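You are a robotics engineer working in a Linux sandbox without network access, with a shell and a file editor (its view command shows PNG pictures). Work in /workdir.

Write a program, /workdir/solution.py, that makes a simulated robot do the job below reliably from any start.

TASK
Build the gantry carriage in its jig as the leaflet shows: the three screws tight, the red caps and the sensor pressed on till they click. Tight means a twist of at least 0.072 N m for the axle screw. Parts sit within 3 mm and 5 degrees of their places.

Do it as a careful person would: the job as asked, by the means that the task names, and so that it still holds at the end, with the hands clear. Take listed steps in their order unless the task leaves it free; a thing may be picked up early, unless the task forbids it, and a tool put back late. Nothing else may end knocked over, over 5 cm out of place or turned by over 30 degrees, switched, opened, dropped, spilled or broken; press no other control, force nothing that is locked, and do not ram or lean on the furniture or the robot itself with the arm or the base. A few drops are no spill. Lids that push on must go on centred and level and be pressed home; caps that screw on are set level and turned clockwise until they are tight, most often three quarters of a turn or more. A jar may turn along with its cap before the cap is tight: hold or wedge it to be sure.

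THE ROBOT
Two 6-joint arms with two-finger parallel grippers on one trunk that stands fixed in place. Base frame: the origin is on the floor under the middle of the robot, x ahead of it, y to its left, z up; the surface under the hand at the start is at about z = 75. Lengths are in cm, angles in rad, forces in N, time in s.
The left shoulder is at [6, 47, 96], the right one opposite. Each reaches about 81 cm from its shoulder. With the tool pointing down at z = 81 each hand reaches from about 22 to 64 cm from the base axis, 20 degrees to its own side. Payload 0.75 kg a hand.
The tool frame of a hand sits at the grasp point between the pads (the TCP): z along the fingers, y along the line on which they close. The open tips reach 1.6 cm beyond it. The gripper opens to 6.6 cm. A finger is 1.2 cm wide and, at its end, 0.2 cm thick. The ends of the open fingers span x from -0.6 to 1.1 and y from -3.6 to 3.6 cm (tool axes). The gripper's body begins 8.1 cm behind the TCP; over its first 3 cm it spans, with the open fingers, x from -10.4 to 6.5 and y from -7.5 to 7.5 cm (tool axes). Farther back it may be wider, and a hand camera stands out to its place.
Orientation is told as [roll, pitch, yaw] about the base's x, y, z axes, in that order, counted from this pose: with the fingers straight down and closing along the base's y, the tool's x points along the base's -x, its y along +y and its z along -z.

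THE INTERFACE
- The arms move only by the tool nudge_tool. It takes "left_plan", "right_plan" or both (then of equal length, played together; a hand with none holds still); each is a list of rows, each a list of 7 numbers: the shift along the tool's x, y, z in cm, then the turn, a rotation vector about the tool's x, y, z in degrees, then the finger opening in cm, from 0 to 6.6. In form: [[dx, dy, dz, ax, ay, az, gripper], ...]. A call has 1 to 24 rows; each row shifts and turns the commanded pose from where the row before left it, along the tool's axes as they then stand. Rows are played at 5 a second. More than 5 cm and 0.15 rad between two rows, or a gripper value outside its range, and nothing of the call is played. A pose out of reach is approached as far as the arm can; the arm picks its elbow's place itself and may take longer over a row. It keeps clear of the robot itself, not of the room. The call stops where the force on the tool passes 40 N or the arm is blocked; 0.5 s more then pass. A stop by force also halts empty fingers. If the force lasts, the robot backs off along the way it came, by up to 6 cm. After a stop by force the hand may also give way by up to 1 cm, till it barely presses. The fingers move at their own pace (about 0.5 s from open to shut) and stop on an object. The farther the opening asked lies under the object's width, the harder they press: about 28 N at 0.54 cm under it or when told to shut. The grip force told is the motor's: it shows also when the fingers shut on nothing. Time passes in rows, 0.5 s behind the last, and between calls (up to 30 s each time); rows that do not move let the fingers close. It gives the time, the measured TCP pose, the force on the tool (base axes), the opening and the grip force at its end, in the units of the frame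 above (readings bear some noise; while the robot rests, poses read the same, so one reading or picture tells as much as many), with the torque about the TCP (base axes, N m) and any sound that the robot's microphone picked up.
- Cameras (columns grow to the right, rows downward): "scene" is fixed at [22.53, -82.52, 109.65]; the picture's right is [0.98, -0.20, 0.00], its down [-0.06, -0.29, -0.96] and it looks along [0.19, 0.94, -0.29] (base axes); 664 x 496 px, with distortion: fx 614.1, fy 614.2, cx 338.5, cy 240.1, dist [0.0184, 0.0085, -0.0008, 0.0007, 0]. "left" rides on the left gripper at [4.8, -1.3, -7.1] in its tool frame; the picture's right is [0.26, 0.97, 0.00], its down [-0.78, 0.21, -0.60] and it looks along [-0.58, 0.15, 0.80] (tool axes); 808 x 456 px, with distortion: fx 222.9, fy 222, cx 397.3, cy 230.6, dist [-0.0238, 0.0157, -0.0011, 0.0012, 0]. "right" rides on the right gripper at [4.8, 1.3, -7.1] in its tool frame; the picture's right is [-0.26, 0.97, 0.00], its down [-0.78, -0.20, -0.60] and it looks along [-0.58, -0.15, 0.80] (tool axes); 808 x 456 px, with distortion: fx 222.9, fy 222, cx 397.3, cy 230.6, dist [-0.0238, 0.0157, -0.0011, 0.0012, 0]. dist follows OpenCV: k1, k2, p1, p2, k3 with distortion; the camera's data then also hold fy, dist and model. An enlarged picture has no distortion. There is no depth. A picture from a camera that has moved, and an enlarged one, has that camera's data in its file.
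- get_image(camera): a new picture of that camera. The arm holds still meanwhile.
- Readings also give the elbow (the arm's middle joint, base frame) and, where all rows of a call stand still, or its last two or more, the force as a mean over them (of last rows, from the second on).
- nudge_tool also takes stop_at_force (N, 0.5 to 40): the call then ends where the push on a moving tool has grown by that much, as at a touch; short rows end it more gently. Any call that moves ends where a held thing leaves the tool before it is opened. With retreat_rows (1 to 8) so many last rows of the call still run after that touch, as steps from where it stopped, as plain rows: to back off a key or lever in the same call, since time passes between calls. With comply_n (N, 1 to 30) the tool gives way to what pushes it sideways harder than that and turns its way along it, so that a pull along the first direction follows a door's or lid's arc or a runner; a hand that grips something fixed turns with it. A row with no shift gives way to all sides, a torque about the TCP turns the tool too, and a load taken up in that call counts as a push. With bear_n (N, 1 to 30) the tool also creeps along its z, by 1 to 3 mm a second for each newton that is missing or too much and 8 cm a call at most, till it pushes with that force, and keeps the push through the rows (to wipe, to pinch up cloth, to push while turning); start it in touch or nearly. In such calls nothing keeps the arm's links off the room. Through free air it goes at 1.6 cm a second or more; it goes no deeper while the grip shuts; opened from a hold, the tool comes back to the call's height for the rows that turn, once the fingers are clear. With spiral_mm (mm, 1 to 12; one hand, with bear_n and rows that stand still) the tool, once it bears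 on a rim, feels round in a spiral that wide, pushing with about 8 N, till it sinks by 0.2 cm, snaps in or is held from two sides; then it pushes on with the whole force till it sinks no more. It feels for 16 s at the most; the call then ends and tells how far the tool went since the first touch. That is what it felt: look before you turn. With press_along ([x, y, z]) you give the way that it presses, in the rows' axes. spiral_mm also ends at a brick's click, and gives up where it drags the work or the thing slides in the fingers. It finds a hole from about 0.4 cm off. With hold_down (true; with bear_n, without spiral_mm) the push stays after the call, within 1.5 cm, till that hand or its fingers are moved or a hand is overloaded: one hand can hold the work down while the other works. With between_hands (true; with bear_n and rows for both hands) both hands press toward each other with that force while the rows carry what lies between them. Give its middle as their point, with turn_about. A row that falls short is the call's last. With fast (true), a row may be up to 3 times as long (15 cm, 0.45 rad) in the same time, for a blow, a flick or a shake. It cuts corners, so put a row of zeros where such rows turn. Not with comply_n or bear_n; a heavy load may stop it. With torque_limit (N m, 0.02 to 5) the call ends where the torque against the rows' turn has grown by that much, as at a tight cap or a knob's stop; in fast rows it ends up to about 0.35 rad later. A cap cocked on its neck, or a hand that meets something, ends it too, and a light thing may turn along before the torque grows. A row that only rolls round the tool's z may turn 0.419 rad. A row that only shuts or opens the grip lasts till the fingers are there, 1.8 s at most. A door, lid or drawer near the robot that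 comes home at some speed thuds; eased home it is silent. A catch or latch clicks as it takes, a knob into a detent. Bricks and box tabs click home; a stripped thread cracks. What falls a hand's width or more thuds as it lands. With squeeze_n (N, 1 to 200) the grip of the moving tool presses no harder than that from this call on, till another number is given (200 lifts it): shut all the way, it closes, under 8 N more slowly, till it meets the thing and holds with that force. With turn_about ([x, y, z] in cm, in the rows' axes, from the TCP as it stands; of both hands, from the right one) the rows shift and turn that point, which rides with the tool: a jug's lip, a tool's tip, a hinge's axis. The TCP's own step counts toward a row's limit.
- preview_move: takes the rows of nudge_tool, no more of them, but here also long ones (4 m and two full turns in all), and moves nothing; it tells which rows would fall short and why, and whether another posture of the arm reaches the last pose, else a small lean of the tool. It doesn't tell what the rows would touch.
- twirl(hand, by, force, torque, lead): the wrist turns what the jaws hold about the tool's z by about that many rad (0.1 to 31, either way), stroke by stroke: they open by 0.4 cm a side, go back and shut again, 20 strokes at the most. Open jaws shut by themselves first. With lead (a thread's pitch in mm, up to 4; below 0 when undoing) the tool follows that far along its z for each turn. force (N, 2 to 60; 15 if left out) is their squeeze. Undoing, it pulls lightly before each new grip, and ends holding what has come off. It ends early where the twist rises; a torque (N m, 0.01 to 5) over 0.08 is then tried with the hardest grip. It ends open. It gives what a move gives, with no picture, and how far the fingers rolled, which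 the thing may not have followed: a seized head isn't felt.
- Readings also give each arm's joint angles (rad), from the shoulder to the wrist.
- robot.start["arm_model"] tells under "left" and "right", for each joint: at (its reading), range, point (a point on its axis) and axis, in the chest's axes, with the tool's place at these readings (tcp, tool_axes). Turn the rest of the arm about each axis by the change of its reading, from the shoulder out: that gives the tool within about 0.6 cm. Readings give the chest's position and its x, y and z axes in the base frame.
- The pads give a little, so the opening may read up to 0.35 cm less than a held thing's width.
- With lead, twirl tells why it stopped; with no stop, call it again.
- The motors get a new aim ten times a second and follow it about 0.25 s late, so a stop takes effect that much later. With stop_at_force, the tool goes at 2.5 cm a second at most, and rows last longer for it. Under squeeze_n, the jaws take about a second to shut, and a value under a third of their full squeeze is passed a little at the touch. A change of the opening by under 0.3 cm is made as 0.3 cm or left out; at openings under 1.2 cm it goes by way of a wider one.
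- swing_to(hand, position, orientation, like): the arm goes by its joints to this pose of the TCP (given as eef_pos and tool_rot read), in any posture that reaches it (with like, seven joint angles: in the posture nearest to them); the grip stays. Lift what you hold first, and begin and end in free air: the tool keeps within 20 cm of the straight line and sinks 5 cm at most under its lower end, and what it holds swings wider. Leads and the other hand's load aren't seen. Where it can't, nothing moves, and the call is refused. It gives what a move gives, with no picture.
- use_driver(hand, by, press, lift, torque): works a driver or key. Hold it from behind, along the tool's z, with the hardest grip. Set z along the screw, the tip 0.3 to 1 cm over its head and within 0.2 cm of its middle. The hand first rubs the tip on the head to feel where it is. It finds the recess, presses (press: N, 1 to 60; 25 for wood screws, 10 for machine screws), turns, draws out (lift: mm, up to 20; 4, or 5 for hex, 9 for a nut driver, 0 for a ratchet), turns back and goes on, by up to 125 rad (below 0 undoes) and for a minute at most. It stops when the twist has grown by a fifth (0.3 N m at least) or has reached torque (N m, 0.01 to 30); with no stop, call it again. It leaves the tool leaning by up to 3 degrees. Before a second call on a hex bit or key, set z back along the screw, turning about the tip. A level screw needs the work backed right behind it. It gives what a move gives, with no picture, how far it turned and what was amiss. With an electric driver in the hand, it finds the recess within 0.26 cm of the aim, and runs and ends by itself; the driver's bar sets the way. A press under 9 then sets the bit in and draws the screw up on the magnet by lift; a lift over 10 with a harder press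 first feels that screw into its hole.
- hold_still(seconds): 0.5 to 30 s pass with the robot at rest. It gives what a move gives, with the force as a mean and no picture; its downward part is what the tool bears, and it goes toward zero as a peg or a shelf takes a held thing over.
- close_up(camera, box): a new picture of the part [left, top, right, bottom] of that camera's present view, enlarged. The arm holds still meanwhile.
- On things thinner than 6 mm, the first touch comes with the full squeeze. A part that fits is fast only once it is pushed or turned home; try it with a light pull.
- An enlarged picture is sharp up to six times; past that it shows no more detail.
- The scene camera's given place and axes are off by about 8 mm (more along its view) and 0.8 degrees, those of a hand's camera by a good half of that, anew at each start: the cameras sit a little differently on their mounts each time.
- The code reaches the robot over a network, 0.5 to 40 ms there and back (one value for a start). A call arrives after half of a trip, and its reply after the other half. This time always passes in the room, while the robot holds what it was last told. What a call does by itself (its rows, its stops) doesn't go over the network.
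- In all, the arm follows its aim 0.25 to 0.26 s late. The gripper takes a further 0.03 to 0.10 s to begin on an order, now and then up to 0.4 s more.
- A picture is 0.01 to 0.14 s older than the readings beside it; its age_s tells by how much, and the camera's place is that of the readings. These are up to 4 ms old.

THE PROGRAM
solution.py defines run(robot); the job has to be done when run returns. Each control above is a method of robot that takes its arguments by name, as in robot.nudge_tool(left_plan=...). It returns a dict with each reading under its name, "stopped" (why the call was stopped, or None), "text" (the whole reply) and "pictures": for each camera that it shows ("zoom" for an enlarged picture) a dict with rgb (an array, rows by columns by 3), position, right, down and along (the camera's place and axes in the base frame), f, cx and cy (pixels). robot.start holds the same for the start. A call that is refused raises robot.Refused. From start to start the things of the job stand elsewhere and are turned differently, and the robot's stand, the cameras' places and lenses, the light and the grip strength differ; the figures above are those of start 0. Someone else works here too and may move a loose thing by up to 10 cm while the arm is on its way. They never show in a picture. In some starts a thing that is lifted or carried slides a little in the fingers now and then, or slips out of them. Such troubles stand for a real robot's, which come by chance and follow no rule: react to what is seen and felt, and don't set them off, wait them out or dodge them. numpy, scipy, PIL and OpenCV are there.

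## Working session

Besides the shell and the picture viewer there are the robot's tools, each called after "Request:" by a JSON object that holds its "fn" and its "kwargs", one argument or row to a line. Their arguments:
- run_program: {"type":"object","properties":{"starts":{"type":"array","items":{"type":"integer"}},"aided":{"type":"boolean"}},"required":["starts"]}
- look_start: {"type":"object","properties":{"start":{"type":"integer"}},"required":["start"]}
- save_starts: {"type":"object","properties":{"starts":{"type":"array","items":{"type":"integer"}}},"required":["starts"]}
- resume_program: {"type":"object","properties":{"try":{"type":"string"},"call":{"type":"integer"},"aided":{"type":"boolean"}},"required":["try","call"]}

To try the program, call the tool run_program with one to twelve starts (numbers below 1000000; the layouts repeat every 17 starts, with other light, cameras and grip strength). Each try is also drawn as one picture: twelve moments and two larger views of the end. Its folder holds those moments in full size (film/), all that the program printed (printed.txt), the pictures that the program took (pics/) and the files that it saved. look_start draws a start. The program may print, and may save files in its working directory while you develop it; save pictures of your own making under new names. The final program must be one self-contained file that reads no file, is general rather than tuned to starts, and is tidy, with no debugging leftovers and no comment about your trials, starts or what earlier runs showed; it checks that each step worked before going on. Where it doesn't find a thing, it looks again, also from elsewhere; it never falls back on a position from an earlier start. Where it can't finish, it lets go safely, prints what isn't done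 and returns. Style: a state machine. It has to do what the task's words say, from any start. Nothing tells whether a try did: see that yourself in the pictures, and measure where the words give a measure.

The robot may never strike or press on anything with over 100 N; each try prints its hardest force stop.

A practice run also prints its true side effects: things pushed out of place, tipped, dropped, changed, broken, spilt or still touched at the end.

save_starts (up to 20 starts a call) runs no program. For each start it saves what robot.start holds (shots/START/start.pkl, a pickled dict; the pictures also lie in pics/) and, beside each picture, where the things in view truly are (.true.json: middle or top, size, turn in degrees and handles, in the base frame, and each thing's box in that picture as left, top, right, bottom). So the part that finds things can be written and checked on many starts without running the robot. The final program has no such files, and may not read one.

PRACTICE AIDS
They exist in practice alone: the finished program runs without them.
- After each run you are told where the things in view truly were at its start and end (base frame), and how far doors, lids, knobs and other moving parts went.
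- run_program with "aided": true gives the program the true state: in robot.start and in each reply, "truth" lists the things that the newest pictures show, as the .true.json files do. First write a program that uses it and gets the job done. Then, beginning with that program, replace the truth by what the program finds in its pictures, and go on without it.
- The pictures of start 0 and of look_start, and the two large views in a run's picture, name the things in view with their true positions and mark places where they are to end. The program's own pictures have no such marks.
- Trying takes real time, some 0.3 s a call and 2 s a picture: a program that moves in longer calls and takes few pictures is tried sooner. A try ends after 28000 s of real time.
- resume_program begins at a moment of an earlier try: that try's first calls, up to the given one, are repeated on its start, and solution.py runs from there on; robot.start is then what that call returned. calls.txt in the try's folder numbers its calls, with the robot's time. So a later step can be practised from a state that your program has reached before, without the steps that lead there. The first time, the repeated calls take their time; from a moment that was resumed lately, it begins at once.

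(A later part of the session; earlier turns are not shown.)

```bash
cd /workdir/dev/src; cat 30_pictures.py 40_hand.py
```

```text
# --------------------------------------------------------------------------------------- pictures

@dataclass
class Match:
    """Where a shape was found in a picture, the share of its edges that showed, and the fit's covariance."""
    pose: np.ndarray
    score: float
    covariance: np.ndarray = None


class Picture:
    """A picture of a hand's camera, placed in the room by that hand's present calibration."""

    def __init__(self, hand, data):
        self.hand, self.joints, self.opening = hand, hand.joints, hand.opening
        self.data = data
        self.rgb = cv2.GaussianBlur(data['rgb'].astype(np.float32), (0, 0), 0.8)
        self.size = np.array(self.rgb.shape[1::-1])
        self.focal = np.array([data['f'], data.get('fy', data['f'])], float)
        self.centre = np.array([data['cx'], data['cy']], float)
        self.distortion = np.array(data.get('dist', np.zeros(5)), float)
        self.calibration = None

    @property
    def tool(self):
        if self.calibration is not self.hand.calibration:
            self.calibration = self.hand.calibration
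            self.tool_pose = self.hand.true_pose(self.joints)
        return self.tool_pose

    @property
    def camera(self):
        return self.tool @ self.hand.mount()

    def pixels(self, points):
        local = apply(invert(self.camera), points)
        x, y = np.moveaxis(local[..., :2] / np.maximum(local[..., 2:], 0.01), -1, 0)
        k1, k2, p1, p2, _ = self.distortion
        r2 = np.minimum(x * x + y * y, 6)
        gain = 1 + k1 * r2 + k2 * r2 * r2
        return np.stack([x * gain + 2 * p1 * x * y + p2 * (r2 + 2 * x * x),
                         y * gain + 2 * p2 * x * y + p1 * (r2 + 2 * y * y)], -1) * self.focal + self.centre

    def on_level(self, pixels, z):
        """Where the rays of these pixels meet the level z."""
        lens = np.array([[self.focal[0], 0, self.centre[0]], [0, self.focal[1], self.centre[1]], [0, 0, 1]])
        flat = cv2.undistortPoints(np.asarray(pixels, float).reshape(-1, 1, 2), lens, self.distortion)[:, 0]
        rays = np.c_[flat, np.ones(len(flat))] @ self.camera[:3, :3].T
        eye = origin(self.camera)
        return eye + rays * ((z - eye[2]) / np.minimum(rays[:, 2], -1e-3))[:, None]

    def contains(self, pixels, border=4):
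        return ((pixels >= border) & (pixels < self.size - border)).all(-1)

    def sample(self, image, pixels):
        return cv2.remap(image, pixels.astype(np.float32), None, cv2.INTER_LINEAR, borderMode=cv2.BORDER_REPLICATE)

    def screens(self, margin=0.15):
        """The hand's own fingers, as things that hide edges."""
        return [(fingers(self.opening), self.tool, margin)]

    def silhouette(self, things, grow=0):
        """The mask of these shapes, each given with its pose."""
        mask = np.zeros(self.rgb.shape[:2], np.uint8)
        for shape, pose, *_ in things:
            for solid in shape.solids:
                corners, ahead = self.pixels(apply(pose, solid)), apply(invert(self.camera) @ pose, solid)[:, 2].min() > 0.5
                if ahead or self.contains(corners, -200).any():
                    cv2.fillConvexPoly(mask, cv2.convexHull(np.clip(corners, -2e4, 2e4).round().astype(np.int32)), 1)
        return cv2.dilate(mask, np.ones((2 * grow + 1,) * 2, np.uint8)) > 0

    @cached_property
    def own_fingers(self):
        return self.silhouette(self.screens(), 6).astype(np.uint8)

    @cached_property
    def tint(self):
        """Red and blue against green, as logarithms."""
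        logs = np.log(self.rgb + 6)
        return logs[..., [0, 2]] - logs[..., [1]]

    @cached_property
    def strangeness(self):
        """How far each pixel is from showing the green mat: above 1 it shows something else."""
        green = (self.tint[..., 0] < -0.25) & (abs(self.tint[..., 1] + 0.25) < 0.25)
        if green.sum() < 500:
            return np.full(green.shape, 2, np.float32)
        return np.maximum(norm(self.tint - np.median(self.tint[green], 0), axis=2) / 0.2,
                          0.3 * np.median(self.rgb[green, 1]) / (self.rgb[..., 1] + 1))

    def slide_onto(self, shape, pose, play, glossy=False, ground=False):
        """Slides a shape over the bench, by so many cm at most, to cover best what is not mat.

        Of a glossy shape only the top counts, for its sides mirror the mat. The mask of further ground counts as mat.
        Returns the slide, and the shares of the shape and of its surroundings that then show as mat.
        """
        eye, solids = origin(self.camera), [apply(pose, solid) for solid in shape.solids]
        green = -0.75 - 5 * self.tint[..., 0] if glossy else np.maximum(1.5 - self.strangeness, ground)
        for points in solids if glossy else ():
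            points[:, 2] = points[:, 2].max()
        level, cell = solids[0][:, 2].mean(), min(0.05 + 0.01 * np.ptp(shape.points), 0.2)
        shadows = [(eye + (points - eye) * (level - eye[2]) / np.minimum(points[:, 2:] - eye[2], 0.3 * (level - eye[2])))[:, :2]
                   for points in solids]
        corner, reach = np.vstack(shadows).min(0) - 6 * cell, int(play / cell)
        inside = np.zeros((np.ptp(np.vstack(shadows), axis=0) / cell + 13).astype(int), np.float32)
        for shadow in shadows:
            cv2.fillConvexPoly(inside, cv2.convexHull((16 * (shadow - corner)[:, ::-1] / cell).astype(np.int32)), 1, 8, 4)
        around = cv2.dilate(inside, cv2.getStructuringElement(cv2.MORPH_ELLIPSE, (11, 11))) - inside
        grid = corner + cell * (np.moveaxis(np.indices(np.add(inside.shape, 2 * reach)), 0, -1) - reach)
        pixels = self.pixels(np.insert(grid, 2, level, axis=2))
        shown = (self.contains(pixels, 1) & ~self.sample(self.own_fingers, pixels).astype(bool)).astype(np.float32)
        mat = shown * np.clip(self.sample(green, pixels), 0, 1)
        slides = cell * (np.moveaxis(np.indices((2 * reach + 1,) * 2), 0, -1) - reach)
        votes = cv2.matchTemplate(shown / 2 - mat, inside / inside.sum() - around / around.sum(), cv2.TM_CCORR)
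        best = np.unravel_index((votes - 0.02 * norm(slides, axis=2)).argmax(), votes.shape)
        shares = (cv2.matchTemplate(mat, region, cv2.TM_CCORR)[best] / region.sum() for region in (inside, around))
        return np.r_[slides[best], 0], *shares

    def blobs(self, level, known):
        """The things on the mat outside the known mask, each with its outline on the bench and its colour's name."""
        mask = cv2.morphologyEx((self.strangeness > 1).astype(np.uint8), cv2.MORPH_CLOSE, np.ones((3, 3))) & ~known
        _, labels, boxes, _ = cv2.connectedComponentsWithStats(mask)
        for label, (left, top, width, height, area) in enumerate(boxes[1:], 1):
            if area >= 6 and self.contains(np.array([[left, top], [left + width, top + height]]), 2).all():
                rows, columns = np.nonzero(labels[top:top + height, left:left + width] == label)
                outline = cv2.convexHull(np.c_[columns + left, rows + top].astype(np.int32))[:, 0]
                yield self.on_level(outline, level), self.colour_name((rows + top, columns + left))

    def colour_name(self, region):
        """The colour of what is not mat in a region of the picture."""
        colours = self.rgb[region][self.strangeness[region] > 1]
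        if not len(colours):
            return None
        red, green, blue = colours.mean(0)
        tests = dict(red=red > 1.4 * green, blue=blue > 1.6 * red and blue > 1.15 * green, yellow=red > 1.3 * blue,
                     black=np.percentile(colours, 75) < 0.45 * np.median(self.rgb[self.strangeness < 1, 1]), grey=True)
        return next(name for name, passed in tests.items() if passed)

    def edge_points(self, shape, pose, screens):
        """Visible edge points of a shape, with their pixels, outward normals in the picture and colours."""
        eye = origin(self.camera)
        points, along, outward, colours = shape.visible_edges(apply(invert(pose), eye), 4 / self.focal[0])
        pixels = self.pixels(apply(pose, points))
        keep = self.contains(pixels)
        for screen, where, margin in screens:
            keep[keep] = ~screen.hides(apply(invert(where), eye), apply(invert(where) @ pose, points[keep]), margin)
        along, outward = (self.pixels(apply(pose, points + 1e-3 * d)) - pixels for d in (along, outward))
        normals = along[:, ::-1] * [1, -1] / (norm(along, axis=1)[:, None] + 1e-12)
        normals *= np.sign((normals * outward).sum(1))[:, None]
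        return points[keep], pixels[keep], normals[keep], colours[keep]

    def edge_strength(self, pixels, normals, colours, reach):
        """The fitting colour step along each normal, from -reach to +reach pixels."""
        offsets = np.arange(-reach - 1, reach + 2)
        profile = self.sample(self.rgb, pixels[:, None] + offsets[:, None] * normals[:, None])
        step = (profile[:, :-2] - profile[:, 2:]) / 2
        return np.where(colours.any(1)[:, None], (step * colours[:, None]).sum(2), norm(step, axis=2) / 2)

    def nearest_edges(self, pixels, normals, colours, reach):
        """The pixel of the best edge along each normal, and how far it can be trusted."""
        strength = self.edge_strength(pixels, normals, colours, reach)
        offsets = np.arange(1 - reach, reach)
        before, at, after = strength[:, :-2], strength[:, 1:-1], strength[:, 2:]
        peaks = np.maximum(at, 0) * ((at >= before) & (at > after))
        best = np.arange(len(pixels)), (np.sqrt(peaks) * np.exp(-0.8 * (offsets / reach) ** 2)).argmax(1)
        fine = 0.5 * (before - after)[best] / np.minimum((before - 2 * at + after)[best], -1e-6)
        offset = offsets[best[1]] + np.clip(fine, -0.5, 0.5)
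        return pixels + offset[:, None] * normals, np.clip((peaks[best] - 2) / 6, 0, 1)

    def best_slide(self, pixels, normals, colours, slide):
        """The shift of all edge points together, up to so many pixels, that meets most edges."""
        reach = int(1.5 * slide) + 1
        strength = np.sqrt(np.maximum(self.edge_strength(pixels, normals, colours, reach), 0))
        strength = cv2.blur(strength.astype(np.float32), (5, 1))
        steps = np.arange(-slide, slide + 1, max(1, slide // 15))
        shifts = np.stack(np.meshgrid(steps, steps), -1).reshape(-1, 2)
        votes = strength[np.arange(len(pixels)), (shifts @ normals.T).round().astype(int) + reach].mean(1)
        return shifts[votes.argmax()], votes.max()

    def match(self, shape, guess, sigma, screens=(), pivot=None, reach=12, slide=0):
        """Fits a shape to the edges. Sigma tells how far the guess may be off, in the pivot's frame."""
        pivot = guess if pivot is None else pivot
        inside, prior = invert(pivot) @ guess, np.diag(sigma ** -2.0)
        twist, pose = np.zeros(6), guess

        def step(points, normals, misses, weights):
            local = apply(from_twist(twist) @ inside, points)
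            moves = [np.cross(axis, local - twist[3:]) for axis in np.eye(3)] + [0 * local + axis for axis in np.eye(3)]
            pixels = self.pixels(apply(pivot, local + 1e-4 * np.array([0 * local] + moves)))
            slopes = 1e4 * ((pixels[1:] - pixels[0]) * normals).sum(2)
            covariance = invert((slopes * weights) @ slopes.T + prior)
            return covariance @ (slopes @ (weights * misses) - prior @ twist), covariance

        blur = shape.blur * self.focal[0] / norm(origin(guess) - origin(self.camera))
        for span in [0] * bool(slide) + [max(round(reach * k), 3, int(2 + blur)) for k in (1, 1, 0.67, 0.5, 0.33, 0, 0)]:
            points, pixels, normals, colours = self.edge_points(shape, pose, screens)
            if len(points) < 10:
                return Match(guess, 0.0)
            if span:
                targets, trust = self.nearest_edges(pixels, normals, colours, span)
            else:
                targets, trust = pixels + self.best_slide(pixels, normals, colours, slide)[0], 1
            for width in (1.2 * span, 0.8 * span, 0.55 * span) if span else (None,):
                misses = ((targets - self.pixels(apply(pose, points))) * normals).sum(1)
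                weights = 0.15 if width is None else np.maximum(1 - (misses / width) ** 2, 0) ** 2 * (3 / width) ** 2
                change, covariance = step(points, normals, misses, trust * weights * min(1, 60 / len(points)))
                twist = twist + change
                pose = pivot @ from_twist(twist) @ inside
        return Match(pose, float(((abs(misses) < 1 + blur) & (trust > 0.2)).mean()), covariance)

    def best_match(self, shape, guesses, sigma, **options):
        return max((self.match(shape, guess, sigma, **options) for guess in guesses), key=lambda match: match.score)

    def match_screw(self, guesses, screens, jig):
        """Fits a screw on the mat or the jig's dark base. It mirrors them, save where it throws the view upward."""
        middle = self.pixels(apply(guesses[0], SCREW.middle))
        scale = 25 * norm(origin(guesses[0]) - origin(self.camera)) / self.focal[0]  # window pixels per pixel
        window = middle + (np.stack(np.meshgrid(np.arange(100), np.arange(100)), -1) - 50) / scale
        hidden = self.silhouette([*screens, (JIG_TOP, jig)], 3)
        base = self.silhouette([(JIG_BASE, jig)]) & ~hidden
        shine = np.clip(self.strangeness - 0.5, 0, 1)
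        if base.any():
            near = ndimage.distance_transform_edt(~base) < 15 / scale
            shine[near] *= np.clip(2.5 * (self.rgb[near, 0] / (np.median(self.rgb[base, 0]) + 1) - 1.25), 0, 1)
        shown = 1 - self.sample(hidden.astype(np.float32), window)
        seen = cv2.GaussianBlur(self.sample(shine, window), (0, 0), 1.2) * shown
        normals = np.cross(SCREW_FACETS[:, 2] - SCREW_FACETS[:, 0], SCREW_FACETS[:, 3] - SCREW_FACETS[:, 1])
        normals /= norm(normals, axis=1)[:, None]
        recess = SCREW_FACETS[:, :, 2].min(1) > 1.6

        def draw(pose):
            view = SCREW.middle - apply(invert(pose), origin(self.camera))
            facing = normals @ view / norm(view)
            rising = (view / norm(view) - 2 * facing[:, None] * normals) @ pose[2, :3]
            shade = np.where(recess, 1, np.clip(0.5 + 2 * rising, 0, 1))
            corners = (16 * (100 + 2 * scale * (self.pixels(apply(pose, SCREW_FACETS)) - middle))).astype(np.int32)
            drawn = np.zeros((200, 200), np.float32)
            for k in np.flatnonzero(facing < 0)[::1 if view[2] < 0 else -1]:
                cv2.fillConvexPoly(drawn, corners[k], float(shade[k]), cv2.LINE_8, 4)
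            return cv2.GaussianBlur(drawn, (0, 0), 2.4)[::2, ::2]

        def slid(guess):
            drawn = draw(guess)[22:78, 22:78].copy()
            votes = 2 * cv2.matchTemplate(seen, drawn, cv2.TM_CCORR) - cv2.matchTemplate(shown, drawn ** 2, cv2.TM_CCORR)
            before, after = self.on_level([middle, middle + (np.array(cv2.minMaxLoc(votes)[3]) - 22) / scale], origin(guess)[2])
            return min(guess, shift(after - before) @ guess, key=difference)

        def difference(pose):
            drawn = draw(pose) * shown
            ends = apply(invert(jig) @ pose, np.outer((0, SCREW_LENGTH), UP))[:, :2]
            tip_on_base, head_on_base = (abs(ends) < JIG_BASE.points.max(0)[:2]).all(1)
            unlikely = head_on_base or tip_on_base != (pose[2, 2] < 0)  # only the base can raise its tip
            return ((drawn - seen) ** 2).sum() / ((drawn ** 2).sum() + (seen ** 2).sum() + 1e-6) + 0.12 * unlikely

        def moved(guess, move):
            pivot = shift(apply(guess, SCREW.middle))
            return pivot @ shift([move[0], move[1], 0]) @ turn(2, move[2]) @ invert(pivot) @ guess

        matches = []
        for guess in sorted(map(slid, guesses), key=difference)[:3]:
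            fit = minimize(lambda move: difference(moved(guess, move)), np.zeros(3), method='Nelder-Mead',
                           options=dict(initial_simplex=0.2 * np.eye(4, 3), xatol=0.005, fatol=0.001))
            matches.append(Match(moved(guess, fit.x), 1 - 1.5 * fit.fun))
        return max(matches, key=lambda match: match.score)


# ------------------------------------------------------------------------------------------ hands

class Friction:
    """Learns where each joint comes to rest beside its aim: a drift, a sag and a dead band that grows with load."""
    SCATTER = 1e-3 * np.array([2.5, 3, 4.5, 3, 4, 4])

    def __init__(self):
        self.state = 1e-3 * np.array([np.zeros(6), [0, 2.4, 2.5, 5, 6, 0], [4.5, 1, 3.5, 2, 3, 5],
                                      [0, 1.7, 1.7, 0, 0, 0]]).T
        self.variance = np.tile(1e-6 * np.diag([6, 0.4, 3, 0.15]), (6, 1, 1))

    @staticmethod
    def causes(load, direction):
        return np.c_[np.ones(6), load, -direction, -direction * abs(load)]

    def offset(self, load, direction):
        return (self.state * self.causes(load, direction)).sum(1)

    def learn(self, load, direction, miss, travel):
        self.variance[:, 0, 0] += 2e-7 + 1e-5 * min(travel, 1)
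        for j, causes in enumerate(self.causes(load, direction)):
            if direction[j]:
                gain = self.variance[j] @ causes / (causes @ self.variance[j] @ causes + self.SCATTER[j] ** 2)
                self.state[j] += gain * np.clip(miss[j], -0.008, 0.008)
                self.variance[j] -= np.outer(gain, causes @ self.variance[j])


class Hand:
    """One arm with its gripper and camera. Its poses are true ones: the readings, corrected by a calibration."""
    OPEN = 6.6
    COMPLIANCE = 1 / np.array([80, 205, 270, 60, 70, 30])  # rad per N m
    # Joint offsets, sag of the joints per N m of load, and the twist of the camera on its mount.
    CALIBRATION_SPREAD = np.r_[np.full(6, deg(2.0)), [1e-5, 2e-3, 2e-3, 4e-3, 4e-3, 1e-5], spread(0.5, 0.4)]

    def __init__(self, robot, name):
        self.robot, self.name = robot, name
        self.side = 1 if name == 'left' else -1
        self.arm = Linkage(self.side)
        self.calibration = np.zeros(18)
        self.friction = Friction()
        self.lens = robot.start['pictures'][name]
        self.nominal_mount = from_twist(np.r_[Rotation.from_matrix(
            [[0.2557 * self.side, -0.7755, -0.5772], [0.9667, 0.2051 * self.side, 0.1527 * self.side],
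             [0.0, -0.5971, 0.8022]]).as_rotvec(), 4.8, -1.28 * self.side, -7.15])
        self.grip, self.aim, self.heard_click, self.payload = self.OPEN, None, False, 0.0
        self.read(robot.start)

    def read(self, reply):
        pose = shift(reply[self.name + '_eef_pos'])
        pose[:3, :3] = Rotation.from_euler('xyz', reply[self.name + '_tool_rot']).as_matrix()
        self.joints = self.arm.solve(pose @ pointing(0))
        self.opening = reply[self.name + '_width']
        self.force = np.array(reply.get(self.name + '_mean force', reply[self.name + '_contact_force']))
        self.heard_click |= any(sound in reply['text'] for sound in ('snap', 'click'))
        self.reply = reply

    def correction(self, joints, calibration=None):
        calibration = self.calibration if calibration is None else calibration
        return calibration[:6] + calibration[6:12] * self.arm.load(joints)

    def true_pose(self, joints):
        return self.arm.pose(joints + self.correction(joints))

    def mount(self, calibration=None):
        return self.nominal_mount @ from_twist((self.calibration if calibration is None else calibration)[12:])

    @property
    def posture(self):
        return self.joints + self.correction(self.joints)

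    @property
    def pose(self):
        return self.arm.pose(self.posture)

    def anchor(self, rise=0.0):
        """Gives the arm an absolute aim at its present place, so that later rows start from a known pose."""
        aim = self.arm.raised(self.resting_aim(), rise)
        pose = self.arm.pose(aim)
        angles = Rotation.from_matrix((pose @ pointing(0))[:3, :3]).as_euler('xyz')
        self.read(self.robot.swing_to(hand=self.name, position=origin(pose).tolist(), orientation=angles.tolist(),
                                      like=np.insert(aim, 2, 0).tolist()))
        self.aim = aim

    def play(self, aims, stride=4.0):
        """Sends the arm through these joint aims."""
        passed = [self.aim]
        for aim in aims:
            steps = self.arm.steps(np.linspace(passed[-1], aim, 21))
            count = 1 + int(20 * max(norm(steps[:, :3], axis=1).max() / 0.14, norm(steps[:, 3:], axis=1).max() / stride))
            passed += list(np.linspace(passed[-1], aim, count + 1)[1:])
        rows = [[*step[3:].tolist(), *np.degrees(step[:3]).tolist(), float(self.grip)]
                for step in self.arm.steps(np.array(passed))]
        for first in range(0, len(rows), 24):
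            self.read(self.robot.nudge_tool(**{self.name + '_plan': rows[first:first + 24]}))
            if self.reply['stopped'] or 'out of reach' in self.reply['text']:
                reason, self.aim = self.reply['stopped'] or 'it fell short', self.joints
                self.anchor(0.5)
                raise Trouble(f'the {self.name} arm was stopped: {reason}')
        self.aim = passed[-1]

    def torques(self, joints, force):
        """What the joints need for a force at the fingertips."""
        return force @ self.arm.jacobian(joints, apply(self.arm.pose(joints), TIP))[3:] / 100

    def lead(self, joints, direction, force=0.0):
        """How far the joints must be aimed beyond their place to get there in this direction and exert a force."""
        return (self.COMPLIANCE * self.torques(joints, force + self.payload * UP)
                - self.friction.offset(self.arm.load(joints), direction))

    def follow(self, postures, push=None, stride=3.5):
        """Goes through true postures, leading each joint by its friction. In touch, give the downward push."""
        aims, first, last, direction = [], self.joints, self.joints, np.zeros(6)
        for posture in postures:
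            joints = posture - self.correction(posture - self.correction(posture))
            moves = abs(joints - last) > 2e-4
            direction = np.where(moves, np.sign(joints - last), direction)
            lead = self.lead(joints, direction, -(push or 0) * UP)
            if not aims and abs(joints - last).max() > 0.03:
                aims.append(last + lead)
            aims.append(joints + lead)
            last = np.where(moves, joints, last)
        self.play(aims, stride)
        if push is None:
            self.friction.learn(self.arm.load(joints), direction, self.joints - joints, norm(joints - first))

    def miss(self, goal, point):
        """The turn and the shift, in base axes, that take a point of the tool to where the goal pose has it."""
        pose = self.pose
        return np.r_[to_twist(goal @ invert(pose))[:3], apply(goal, point) - apply(pose, point)]

    def posture_near(self, goal, point):
        """A posture close to a nearby goal that leaves the sticky big joints alone where the wrist can do."""
        posture, tolerance = self.posture, spread(1.0, (0.04, 0.04, 0.1))
        slopes = self.arm.jacobian(posture, apply(self.pose, point)) / tolerance[:, None]
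        wanted = self.miss(goal, point) / tolerance
        options = []
        for big in itertools.product((False, True), repeat=3):
            used = np.array(big + (True,) * 3)
            change = np.zeros(6)
            change[used] = np.linalg.lstsq(slopes[:, used], wanted, rcond=None)[0]
            options.append((((slopes @ change - wanted) ** 2).sum() + np.dot(big, (0.3, 0.6, 0.4)), posture + change))
        return min(options, key=lambda option: option[0])[1]

    def step_towards(self, goal, point=TIP, push=None):
        self.follow([self.posture_near(goal, point)], push)
        print('      step', 10 * self.miss(goal, point)[3:], np.degrees(self.miss(goal, point)[:3]), push, self.force)  # DEV

    def wobble_towards(self, goal, point, radius, rows=12):
        """Goes to a nearby goal with the wrist circling, which lets a part find its way. Tells how far short it stays."""
        postures = np.linspace(self.posture, self.posture_near(goal, point), rows + 1)[1:]
        phases = np.arange(rows - 1) * 2 * np.pi / 5
        postures[:-1, 3:5] += np.c_[np.cos(phases) / np.sin(self.joints[4]), np.sin(phases)] * radius / self.arm.HAND
        self.follow(postures, push=0)
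        print('      wobble', 10 * self.miss(goal, point)[3:], np.degrees(self.miss(goal, point)[:3]), self.force)  # DEV
        return -self.miss(goal, point)[5]

    def settle(self, goal, point=TIP, across=0.04, height=0.1, tries=6, push=None):
        """Brings a point of the tool to where the goal pose has it, within these tolerances if it can."""
        for _ in range(tries):
            if (abs(self.miss(goal, point)) < spread(1.2, (across, across, height))).all():
                return
            self.step_towards(goal, point, push)

    def rise(self, height):
        self.follow([self.arm.raised(self.posture, part) for part in np.linspace(0, height, 5)[1:]], push=0)

    def sink(self, goal, point, beyond):
        """Lowers the tool gently towards a goal until it is held up or so far beyond. Tells how far short it stays."""
        height, last = -self.miss(goal, point)[5], np.inf
        while -beyond < height < last - 0.06:
            self.step_towards(lifted(goal, height - 0.1), point, push=5)
            height, last = -self.miss(goal, point)[5], height
        return height

    def resting_aim(self):
        """The middle of each joint's dead band, where it does not creep."""
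        return self.joints + self.lead(self.joints, np.zeros(6))

    def rest(self):
        self.play([self.resting_aim()])

    def bear(self, force, rows=1):
        """Pushes with the fingertips from where they are, building the force up over so many rows."""
        torque = self.torques(self.joints, force)
        direction = np.where(abs(torque) > 0.013 * norm(force) + 0.08, np.sign(torque), 0)
        self.play(np.linspace(self.aim, self.joints + self.lead(self.joints, direction, force), rows + 1)[1:])

    def push_home(self, pushes):
        """Pushes down harder and harder until a click is heard."""
        with suppress(Trouble):
            for push in pushes:
                if not self.heard_click:
                    self.bear(-push * UP, rows=3)
                    print('    push', push, self.force, self.heard_click)  # DEV
        self.anchor()

    def set_fingers(self, opening):
        self.grip = opening
        self.play([self.aim])

    def look(self):
        return Picture(self, self.robot.get_image(camera=self.name)['pictures'][self.name])

    def zoom(self, points):
        """An enlarged picture that holds these points."""
        wide = Picture(self, self.lens)
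        pixels = np.clip(wide.pixels(np.reshape(points, (-1, 3))), 0, wide.size)
        half = wide.size * np.clip((np.ptp(pixels, axis=0) / wide.size).max() / 2, 1 / 12, 1 / 2)
        middle = np.clip((pixels.min(0) + pixels.max(0)) / 2, half, wide.size - half)
        box = np.r_[middle - half, middle + half].round().astype(int).tolist()
        return Picture(self, self.robot.close_up(camera=self.name, box=box)['pictures']['zoom'])
```

```bash
cd /workdir/dev/src; cat 50_calibration.py 60_bench.py 65_room.py
```

```text
# ------------------------------------------------------------------------------------ calibration

def spot_jig(picture, level):
    """The jig's match in a picture that shows the whole of its purple plate, or None."""
    red, green, blue = np.moveaxis(picture.rgb + 4, 2, 0)
    purple = cv2.morphologyEx(((blue > 1.35 * green) & (red > 1.1 * green)).astype(np.uint8), cv2.MORPH_CLOSE, np.ones((5, 5)))
    for outline in sorted(cv2.findContours(purple, cv2.RETR_EXTERNAL, cv2.CHAIN_APPROX_NONE)[0], key=len)[::-1][:6]:
        centre, size, angle = cv2.minAreaRect(picture.on_level(outline[:, 0], level + BASE_TOP)[:, :2].astype(np.float32))
        if abs(np.sort(size) - (11, 13)).max() < 2:
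            guesses = shift([*centre, level]) @ turn(2, deg(angle + np.arange(4) * 90))
            match = picture.best_match(JIG, guesses, spread(4, 1.5), screens=picture.screens(), reach=10)
            if match.score > 0.7:
                return match
    return None


class Calibration:
    """Finds the joint offsets, the sag and the camera mounts that make all sightings of the jig agree."""
    READING_NOISE = spread(0.1, 0.05)

    def __init__(self, hands):
        self.hands, self.sightings = hands, []
        self.jig = self.first_jig = None

    def add(self, picture, match, of_jig=True):
        """Notes a match of the jig, or else of the hand's own fingers."""
        covariance = match.covariance + np.diag((self.READING_NOISE * (1 if of_jig else 0.3)) ** 2)
        self.sightings.append((picture.hand, picture.joints, picture.hand.arm.load(picture.joints), of_jig,
                               invert(match.pose) @ picture.camera, invert(np.linalg.cholesky(covariance))))
        if of_jig and self.jig is None:
            self.jig = self.first_jig = shift([*origin(match.pose)[:2], BENCH_TOP]) @ turn(2, heading(match.pose[:3, 0]))

    def count(self, hand, of_jig):
        return sum(sighting[0] is hand and sighting[3] == of_jig for sighting in self.sightings)

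    def solve(self):
        groups = [[np.array(column) for column in zip(*(s[1:] for s in self.sightings if s[0] is hand))]
                  for hand in self.hands]
        scale = np.r_[Hand.CALIBRATION_SPREAD, Hand.CALIBRATION_SPREAD, spread((0.05, 0.05, 10), (10, 10, 0.15))]

        def misfits(unknowns):
            *calibrations, move = np.split(unknowns * scale, [18, 36])
            result = [unknowns]
            for hand, calibration, group in zip(self.hands, calibrations, groups):
                if group:
                    joints, loads, of_jig, cameras, weights = group
                    tools = hand.arm.pose(joints + calibration[:6] + calibration[6:12] * loads)
                    things = np.where(of_jig[:, None, None], self.first_jig @ from_twist(move), tools)
                    errors = to_twist(cameras @ invert(tools @ hand.mount(calibration)) @ things)
                    result.append((weights @ errors[..., None]).ravel())
            return np.concatenate(result)

        start = np.r_[self.hands[0].calibration, self.hands[1].calibration, np.zeros(6)] / scale
        fit = least_squares(misfits, start, loss='soft_l1', f_scale=2.5)
        self.hands[0].calibration, self.hands[1].calibration, move = np.split(fit.x * scale, [18, 36])
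        self.jig = self.first_jig @ shift(move[3:]) @ turn(2, move[2])
        return fit.fun[len(scale):]


# ------------------------------------------------------------------------------------------ bench

class Carving:
    """Finds what else stands on the bench. A cell is free if the mat shows through it, or two unlike backgrounds do."""
    CORNER, COUNT = np.array([18.0, -62.0]), (66, 124, 23)
    MAT, PALE, WOOD, OTHER = 1, 2, 4, 8

    def __init__(self, level):
        self.cells = np.moveaxis(np.indices(self.COUNT), 0, -1) + np.r_[self.CORNER + 0.5, level + 0.3]
        self.shown = np.zeros(self.COUNT, np.uint8)
        self.views = np.zeros(self.COUNT, int)

    def add(self, picture, known):
        """Notes what shows through each cell, leaving out the mask of the known things."""
        red, blue = np.moveaxis(picture.tint, 2, 0)
        telling = ~known & ~picture.silhouette(picture.screens(), 20)
        bright = telling & (picture.rgb[..., 1] > 95)
        state = (self.OTHER * telling).astype(np.uint8)
        for code, mask, size in ((self.PALE, bright & (np.hypot(red, blue) < 0.15), 5),
                                 (self.WOOD, bright & (abs(red - 0.25) < 0.17) & (abs(blue + 0.45) < 0.2), 5),
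                                 (self.MAT, picture.strangeness < 1, 3)):
            state[cv2.erode(mask.astype(np.uint8), np.ones((size, size))) > 0] = code
        undecided = self.shown & self.MAT == 0
        pixels = picture.pixels(self.cells[undecided])
        ahead = apply(invert(picture.camera), self.cells[undecided])[:, 2] > 3
        columns, rows = np.clip(pixels.round(), 0, picture.size - 1).astype(int).T
        seen = state[rows, columns] * (picture.contains(pixels) & ahead)
        self.shown[undecided] |= seen
        self.views[undecided] += seen > 0

    def heights(self, things):
        """How high it may be on each square of the bench, apart from the places of these known things."""
        explained = np.zeros(self.COUNT[:2], bool)
        for shape, pose in things:
            planes = ConvexHull(apply(pose, shape.points)[:, :2]).equations
            explained |= (self.cells[:, :, 0, :2] @ planes[:, :2].T + planes[:, 2]).max(2) < 1.3
        bare = self.shown[:, :, 0] & self.MAT > 0
        outline = cv2.convexHull(np.argwhere(bare)[:, ::-1].astype(np.int32))
        on_mat = cv2.erode(cv2.fillConvexPoly(np.zeros(bare.shape, np.uint8), outline, 1), np.ones((3, 3)))
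        standing = np.maximum.accumulate(on_mat > 0, 0) & ~bare & ~explained & (self.views[:, :, 0] >= 2)
        unlike = self.shown & (self.PALE | self.WOOD) == self.PALE | self.WOOD
        solid = (self.shown & self.MAT == 0) & ~unlike & (self.views >= 2)
        heights = np.full(bare.shape, 2.0)
        for layer in range(2, self.COUNT[2]):
            heights[solid[:, :, layer] & (layer - heights < np.where(heights > 5, 7, 2))] = layer + 1
        standing = ndimage.binary_opening(standing, np.ones((2, 2)))
        rows = np.indices(bare.shape)[0]
        behind_front = rows - np.maximum.accumulate(rows * ~standing, 0)
        wooden = ndimage.binary_dilation(standing & (self.shown[:, :, 0] & self.WOOD > 0), iterations=2)
        return standing * np.where(wooden, heights, np.minimum(heights, 1.5 + 1.5 * behind_front))  # the leaflet leans back


class Bench:
    """What is known of the bench: the jig and its fittings, the parts and the room that other things take up."""

    def __init__(self, jig):
        self.jig, self.level = jig, origin(jig)[2]
        self.fittings = {shape: jig @ place for shape, place in JIG_FITTINGS}
        self.parts = []
        self.carving = Carving(self.level)
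        self.jig_slide = np.eye(4)  # how the last scan saw the jig displaced

    def loose(self, kind=None):
        """The loose parts, the surest first."""
        return sorted((part for part in self.parts if not part.fitted and kind in (None, part.kind)),
                      key=lambda part: -part.credit)

    def things(self, without=None, jig_slide=np.eye(4)):
        return [(JIG, jig_slide @ self.jig), *self.fittings.items()] + [
            (part.kind.shape, jig_slide @ part.pose if part.fitted else part.pose)
            for part in self.parts if part is not without]

    def screens(self, picture, without=None):
        """The things that may hide the edges of another."""
        return picture.screens() + [(shape, pose, 0.03) for shape, pose in self.things() if shape is not without]

    @staticmethod
    def in_plain_view(eye, point):
        return norm(eye - point) < 46 and angle_between(eye - point, UP) < deg(52)

    def follow(self, picture):
        """Puts the known things where this picture shows them, and forgets those that are gone."""
        eye = origin(picture.camera)
        self.jig_slide = shift(picture.slide_onto(JIG, self.jig, 1.0)[0])
        for shape, place in JIG_FITTINGS:
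            if shape in self.fittings:
                slide, inside, _ = picture.slide_onto(shape, self.jig @ place, 1.2)
                self.fittings[shape] = shift(slide) @ self.jig @ place
                if inside > 0.6:
                    del self.fittings[shape]
        covered = picture.own_fingers | picture.silhouette([(JIG, self.jig_slide @ self.jig), *self.fittings.items()])
        for part in self.loose():
            rim = picture.pixels(part.middle + circle(0.7 * part.kind.radius + 0.3, 0, corners=12))
            if (self.in_plain_view(eye, part.middle) and picture.contains(rim).all()
                    and not picture.sample(covered, rim[None]).any()):
                slide, inside, around = picture.slide_onto(part.kind.shape, part.pose, 1.2)
                if inside > 0.96:
                    self.parts.remove(part)
                elif around > 0.45:
                    part.pose = shift(slide) @ part.pose

    def scan(self, hand):
        """Takes a picture with an empty hand, follows the known things and identifies the new ones."""
        picture = hand.look()
        self.follow(picture)
        known = picture.silhouette(self.things(jig_slide=self.jig_slide), 2)
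        for outline, colour in picture.blobs(self.level + 0.5, known):
            centre, size, angle = cv2.minAreaRect(outline[:, :2].astype(np.float32))
            place = np.r_[centre, self.level]
            taken = any(norm((part.middle - place)[:2]) < part.kind.radius + 0.2 for part in self.loose())
            kinds = [kind for kind in KINDS if colour in (kind.colour, 'grey') and min(size) > kind.radius - 1
                     and 0.5 * kind.radius < max(size) < 2.6 * kind.radius + 2]
            if kinds and not taken and self.in_plain_view(origin(picture.camera), place):
                self.identify(hand, kinds, place, deg(angle))
        self.carving.add(picture, picture.silhouette(self.things(jig_slide=self.jig_slide), 4))

    def identify(self, hand, kinds, place, yaw):
        """Tries these kinds of part on an enlarged picture of a place. One that fits must lie free on the mat."""
        picture = hand.zoom(place + lathe([(max(kind.radius for kind in kinds) + 1, z) for z in (0, 2)]))
        unknown = ~picture.silhouette(self.things(jig_slide=self.jig_slide) + picture.screens())
        base = picture.silhouette([(JIG_BASE, self.jig_slide @ self.jig)])
        for kind in kinds:
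            guesses = kind.guesses(place, yaw)
            if picture.colour_name(unknown & picture.silhouette([(kind.shape, guess) for guess in guesses])) != kind.colour:
                continue
            match = self.locate(picture, kind, guesses, 1.0)
            around = picture.slide_onto(kind.shape, match.pose, 0, ground=kind is SCREW and base)[2]
            found = Part(kind, kind.settled(match.pose, self.level), credit=match.score * around)
            colour = picture.colour_name(picture.silhouette([(kind.shape, match.pose)]) & (picture.own_fingers == 0))
            print('    identify %s %.2f %.2f' % (kind.name, match.score, around), found.middle, colour)  # DEV
            if match.score > kind.least_score and around > (0.6 if kind is SCREW else 0.4) and colour == kind.colour:
                self.parts = [part for part in self.parts if part.fitted or norm(part.middle - found.middle) > 0.9]
                self.parts.append(found)
                return

    def locate(self, picture, kind, guesses, doubt):
        """The best match of a part that lies on the bench, within so many cm of one of the guesses."""
        if kind is SCREW:
            return self.locate_screw(picture, guesses)
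        if kind is SENSOR:
            slides = [picture.slide_onto(kind.shape, guess, doubt, glossy=True) for guess in guesses]
            best = np.argmax([around - 2 * inside for _, inside, around in slides])
            pivot = shift(apply(guesses[best], kind.middle))
            guesses = shift(slides[best][0]) @ pivot @ turn(2, deg([0, -7, 7])) @ invert(pivot) @ guesses[best]
            doubt = 0.15
        pivot = shift(apply(guesses[0], kind.middle))
        pixels = picture.focal[0] / norm(origin(pivot) - origin(picture.camera))
        sigma = spread((0.1, 0.1, 0.1 if kind.folds == ROUND else 15), (doubt, doubt, 0.15))
        screens = picture.screens() + [(shape, pose, 0.1) for shape, pose in self.fittings.items()]
        return picture.best_match(kind.shape, guesses, sigma, screens=screens, pivot=pivot,
                                  reach=int(np.clip(0.1 * kind.radius * pixels, 4, 20)), slide=int(doubt * pixels))

    def locate_screw(self, picture, guesses):
        """Finds a screw by its shading. From close by, its edges then tell how far away it is."""
        (_, jig), *things = self.things(jig_slide=self.jig_slide)
        match = picture.match_screw(guesses, picture.screens() + [thing for thing in things if thing[0] is not SCREW_SHAPE], jig)
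        sight = apply(match.pose, SCREW.middle) - origin(picture.camera)
        if norm(sight) < 18:
            exact = picture.best_match(SCREW_SHAPE, shift(np.outer((0, -0.03, 0.03), sight)) @ match.pose,
                                       spread((0.1, 0.1, 5), (0.4, 0.4, 0.25)), screens=picture.screens(0.08),
                                       pivot=shift(apply(match.pose, SCREW.middle)), reach=8)
            print('    edges %.2f' % exact.score, 10 * (origin(exact.pose) - origin(match.pose)))  # DEV
            if exact.score > 0.6 and abs(origin(exact.pose - match.pose)[2]) < 0.45:
                return Match(exact.pose, max(match.score, exact.score))
        return match


# ------------------------------------------------------------------------------------------- room

def cloud(points, beside, below):
    """Points with the room that each needs sideways and underneath."""
    return np.c_[points, np.full((len(points), 2), (beside, below))]


def lattice(*spans):
    return np.array(list(itertools.product(*(np.linspace(a, b, 2 + int((b - a) / 2.6)) for a, b in spans))))


def gripper_cloud(hand, opening, tight=False):
    """The surface of a hand's fingers, body and camera in its tool frame, with the usual or the least margins."""
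    layers = []
    for depth in (0, 0.3, 0.7, 1.2, 1.8, 2.5, 3.3, 4.2, 5.2, 6.3, 7.5, 8.7):
        corners = finger_section(depth, opening)
        finger = np.vstack([corners, (corners[:2] + corners[2:]) / 2])
        layers.append(cloud(np.vstack([finger, finger * [1, -1, 1]]), min(0.12 + 0.1 * depth, 0.7),
                            min(0.15 * depth - 0.05, 0.7)))
    camera = apply(hand.nominal_mount, lattice((-1.1, 1.1), (-1.1, 1.1), (-2.2, 0.3)))
    rail, tail = lattice((-2.6, 2.5), (-7.5, 7.5), (-10, -8.1)), lattice((-10.4, -5), (-2.2, 2.2), (-13, -9.6))
    surface = np.vstack(layers + [cloud(np.vstack([camera, rail, tail]), 0.7, 0.8), cloud(np.outer((-14, -17, -20), UP), 4, 4)])
    if tight:
        surface[:, 3:] -= np.clip(0.75 * surface[:, 3:], 0, 0.6)
    return surface


class Relief:
    """The room between the things: for every height, the distance to the nearest thing that stands higher."""
    CORNER, CELL = np.array([-4.0, -62.0]), 0.25
    FAR_SIDE = 34  # beyond this the other arm is parked

    def __init__(self, bench, without=None, to_come=()):
        self.level = bench.level
        x, y = np.meshgrid(np.arange(self.CORNER[0], Carving.CORNER[0]), np.arange(-61.5, 62), indexing='ij')
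        robot = np.where((abs(abs(y) - 47) < 12) & (x < 14), 22.0, 10.5)
        heights = np.kron(np.vstack([robot, bench.carving.heights(bench.things())]), np.ones((4, 4)))
        solids = [apply(pose, solid) for shape, pose in (*bench.things(without), *to_come) for solid in shape.solids]
        known = np.zeros_like(heights)
        for solid in sorted(solids, key=lambda solid: solid[:, 2].max()):
            corners = 16 * ((solid[:, :2] - self.CORNER) / self.CELL - 0.5)
            cv2.fillConvexPoly(known, cv2.convexHull(corners[:, ::-1].round().astype(np.int32)),
                               round(solid[:, 2].max() - self.level, 1), cv2.LINE_8, 4)
        heights = np.maximum(heights, known)
        self.heights = np.unique(heights)
        self.distances = np.full((len(self.heights) + 1,) + heights.shape, -3, np.float32)
        for distances, height in zip(self.distances[1:], self.heights):
            outside, inside = (cv2.distanceTransform(side.astype(np.uint8), cv2.DIST_L2, 5)
                               for side in (heights <= height, heights > height))
            distances[:] = outside - np.clip(inside - 1, 0, 3)

    def distance(self, points):
        i, j = (np.clip((points[..., k] - self.CORNER[k]) / self.CELL, 0, self.distances.shape[k + 1] - 1).astype(int)
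                for k in (0, 1))
        return self.CELL * self.distances[np.searchsorted(self.heights, points[..., 2] - self.level), i, j]

    def room(self, hand, postures, surface, slack=0.0):
        """How much farther the hand and its forearm could go sideways in each posture; below 0 they may touch."""
        _, _, elbow, wrist, _, _, tool = hand.arm.frames(postures)
        forearm = np.stack([(1 - k) * origin(wrist) + k * origin(elbow) for k in (0.2, 0.4, 0.6)], -2)
        points = np.concatenate([apply(tool, surface[:, :3]), forearm], -2)
        beside, below = np.vstack([surface[:, 3:], np.full((3, 2), 5.0)]).T[:, None] + np.reshape(slack, (-1, 1))
        points[..., 2] -= below
        return (np.minimum(self.distance(points), self.FAR_SIDE + hand.side * points[..., 1]) - beside).min(-1)

    def route(self, hand, target, surface):
        """A short and low way to a posture that keeps clear of everything, and the stride to take it with."""
        ends = np.array([hand.posture, target])
        least = min(0, *self.room(hand, ends, surface)) - 0.13

        def corners(postures):
            return apply(hand.arm.pose(postures), np.array([TIP, [-10, 0, -8]]))

        def free(starts, stops, count):
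            path = np.linspace(starts, stops, count + 2)[1:-1].reshape(-1, 6)
            from_ends = norm(corners(path)[:, None] - corners(ends), axis=3).max(2).min(1)
            room = self.room(hand, path, surface, np.clip(0.3 * from_ends - 0.5, 0, slack))
            return (room.reshape(count, -1) >= least).all(0)

        sideways = np.vstack([np.zeros(3), circle(7, 0, corners=8), circle(16, 0, corners=8)])
        offsets = (sideways + np.outer((0, 2.5, 5, 9, 14, 20, 26), UP)[:, None]).reshape(-1, 3)
        for slack, stride in ((1.6, 3.5), (0.5, 1.2)):
            exits = [np.clip(hand.arm.solve(shift(offsets) @ hand.arm.pose(end)), hand.arm.LOWEST, hand.arm.HIGHEST)
                     for end in ends]
            exits = [near[np.isfinite(near).all(1)] for near in exits]
            first, second = (near[free(end, near, 16)] for end, near in zip(ends, exits))
            ways = np.stack(np.broadcast_arrays(ends[0], first[:, None], second, ends[1]), 2).reshape(-1, 4, 6)
            ways = ways[norm(np.diff(corners(ways)[:, :, 0], axis=1), axis=2).sum(1).argsort()]
            for batch in np.split(ways, range(20, len(ways), 200)):
                for count in (1, 4, 12):
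                    batch = batch[free(batch[:, 1], batch[:, 2], count)]
                for way in batch:
                    if free(way[1], way[2], 80):
                        return way[1:], stride
        raise Trouble(f'the {hand.name} hand has no free way')
```

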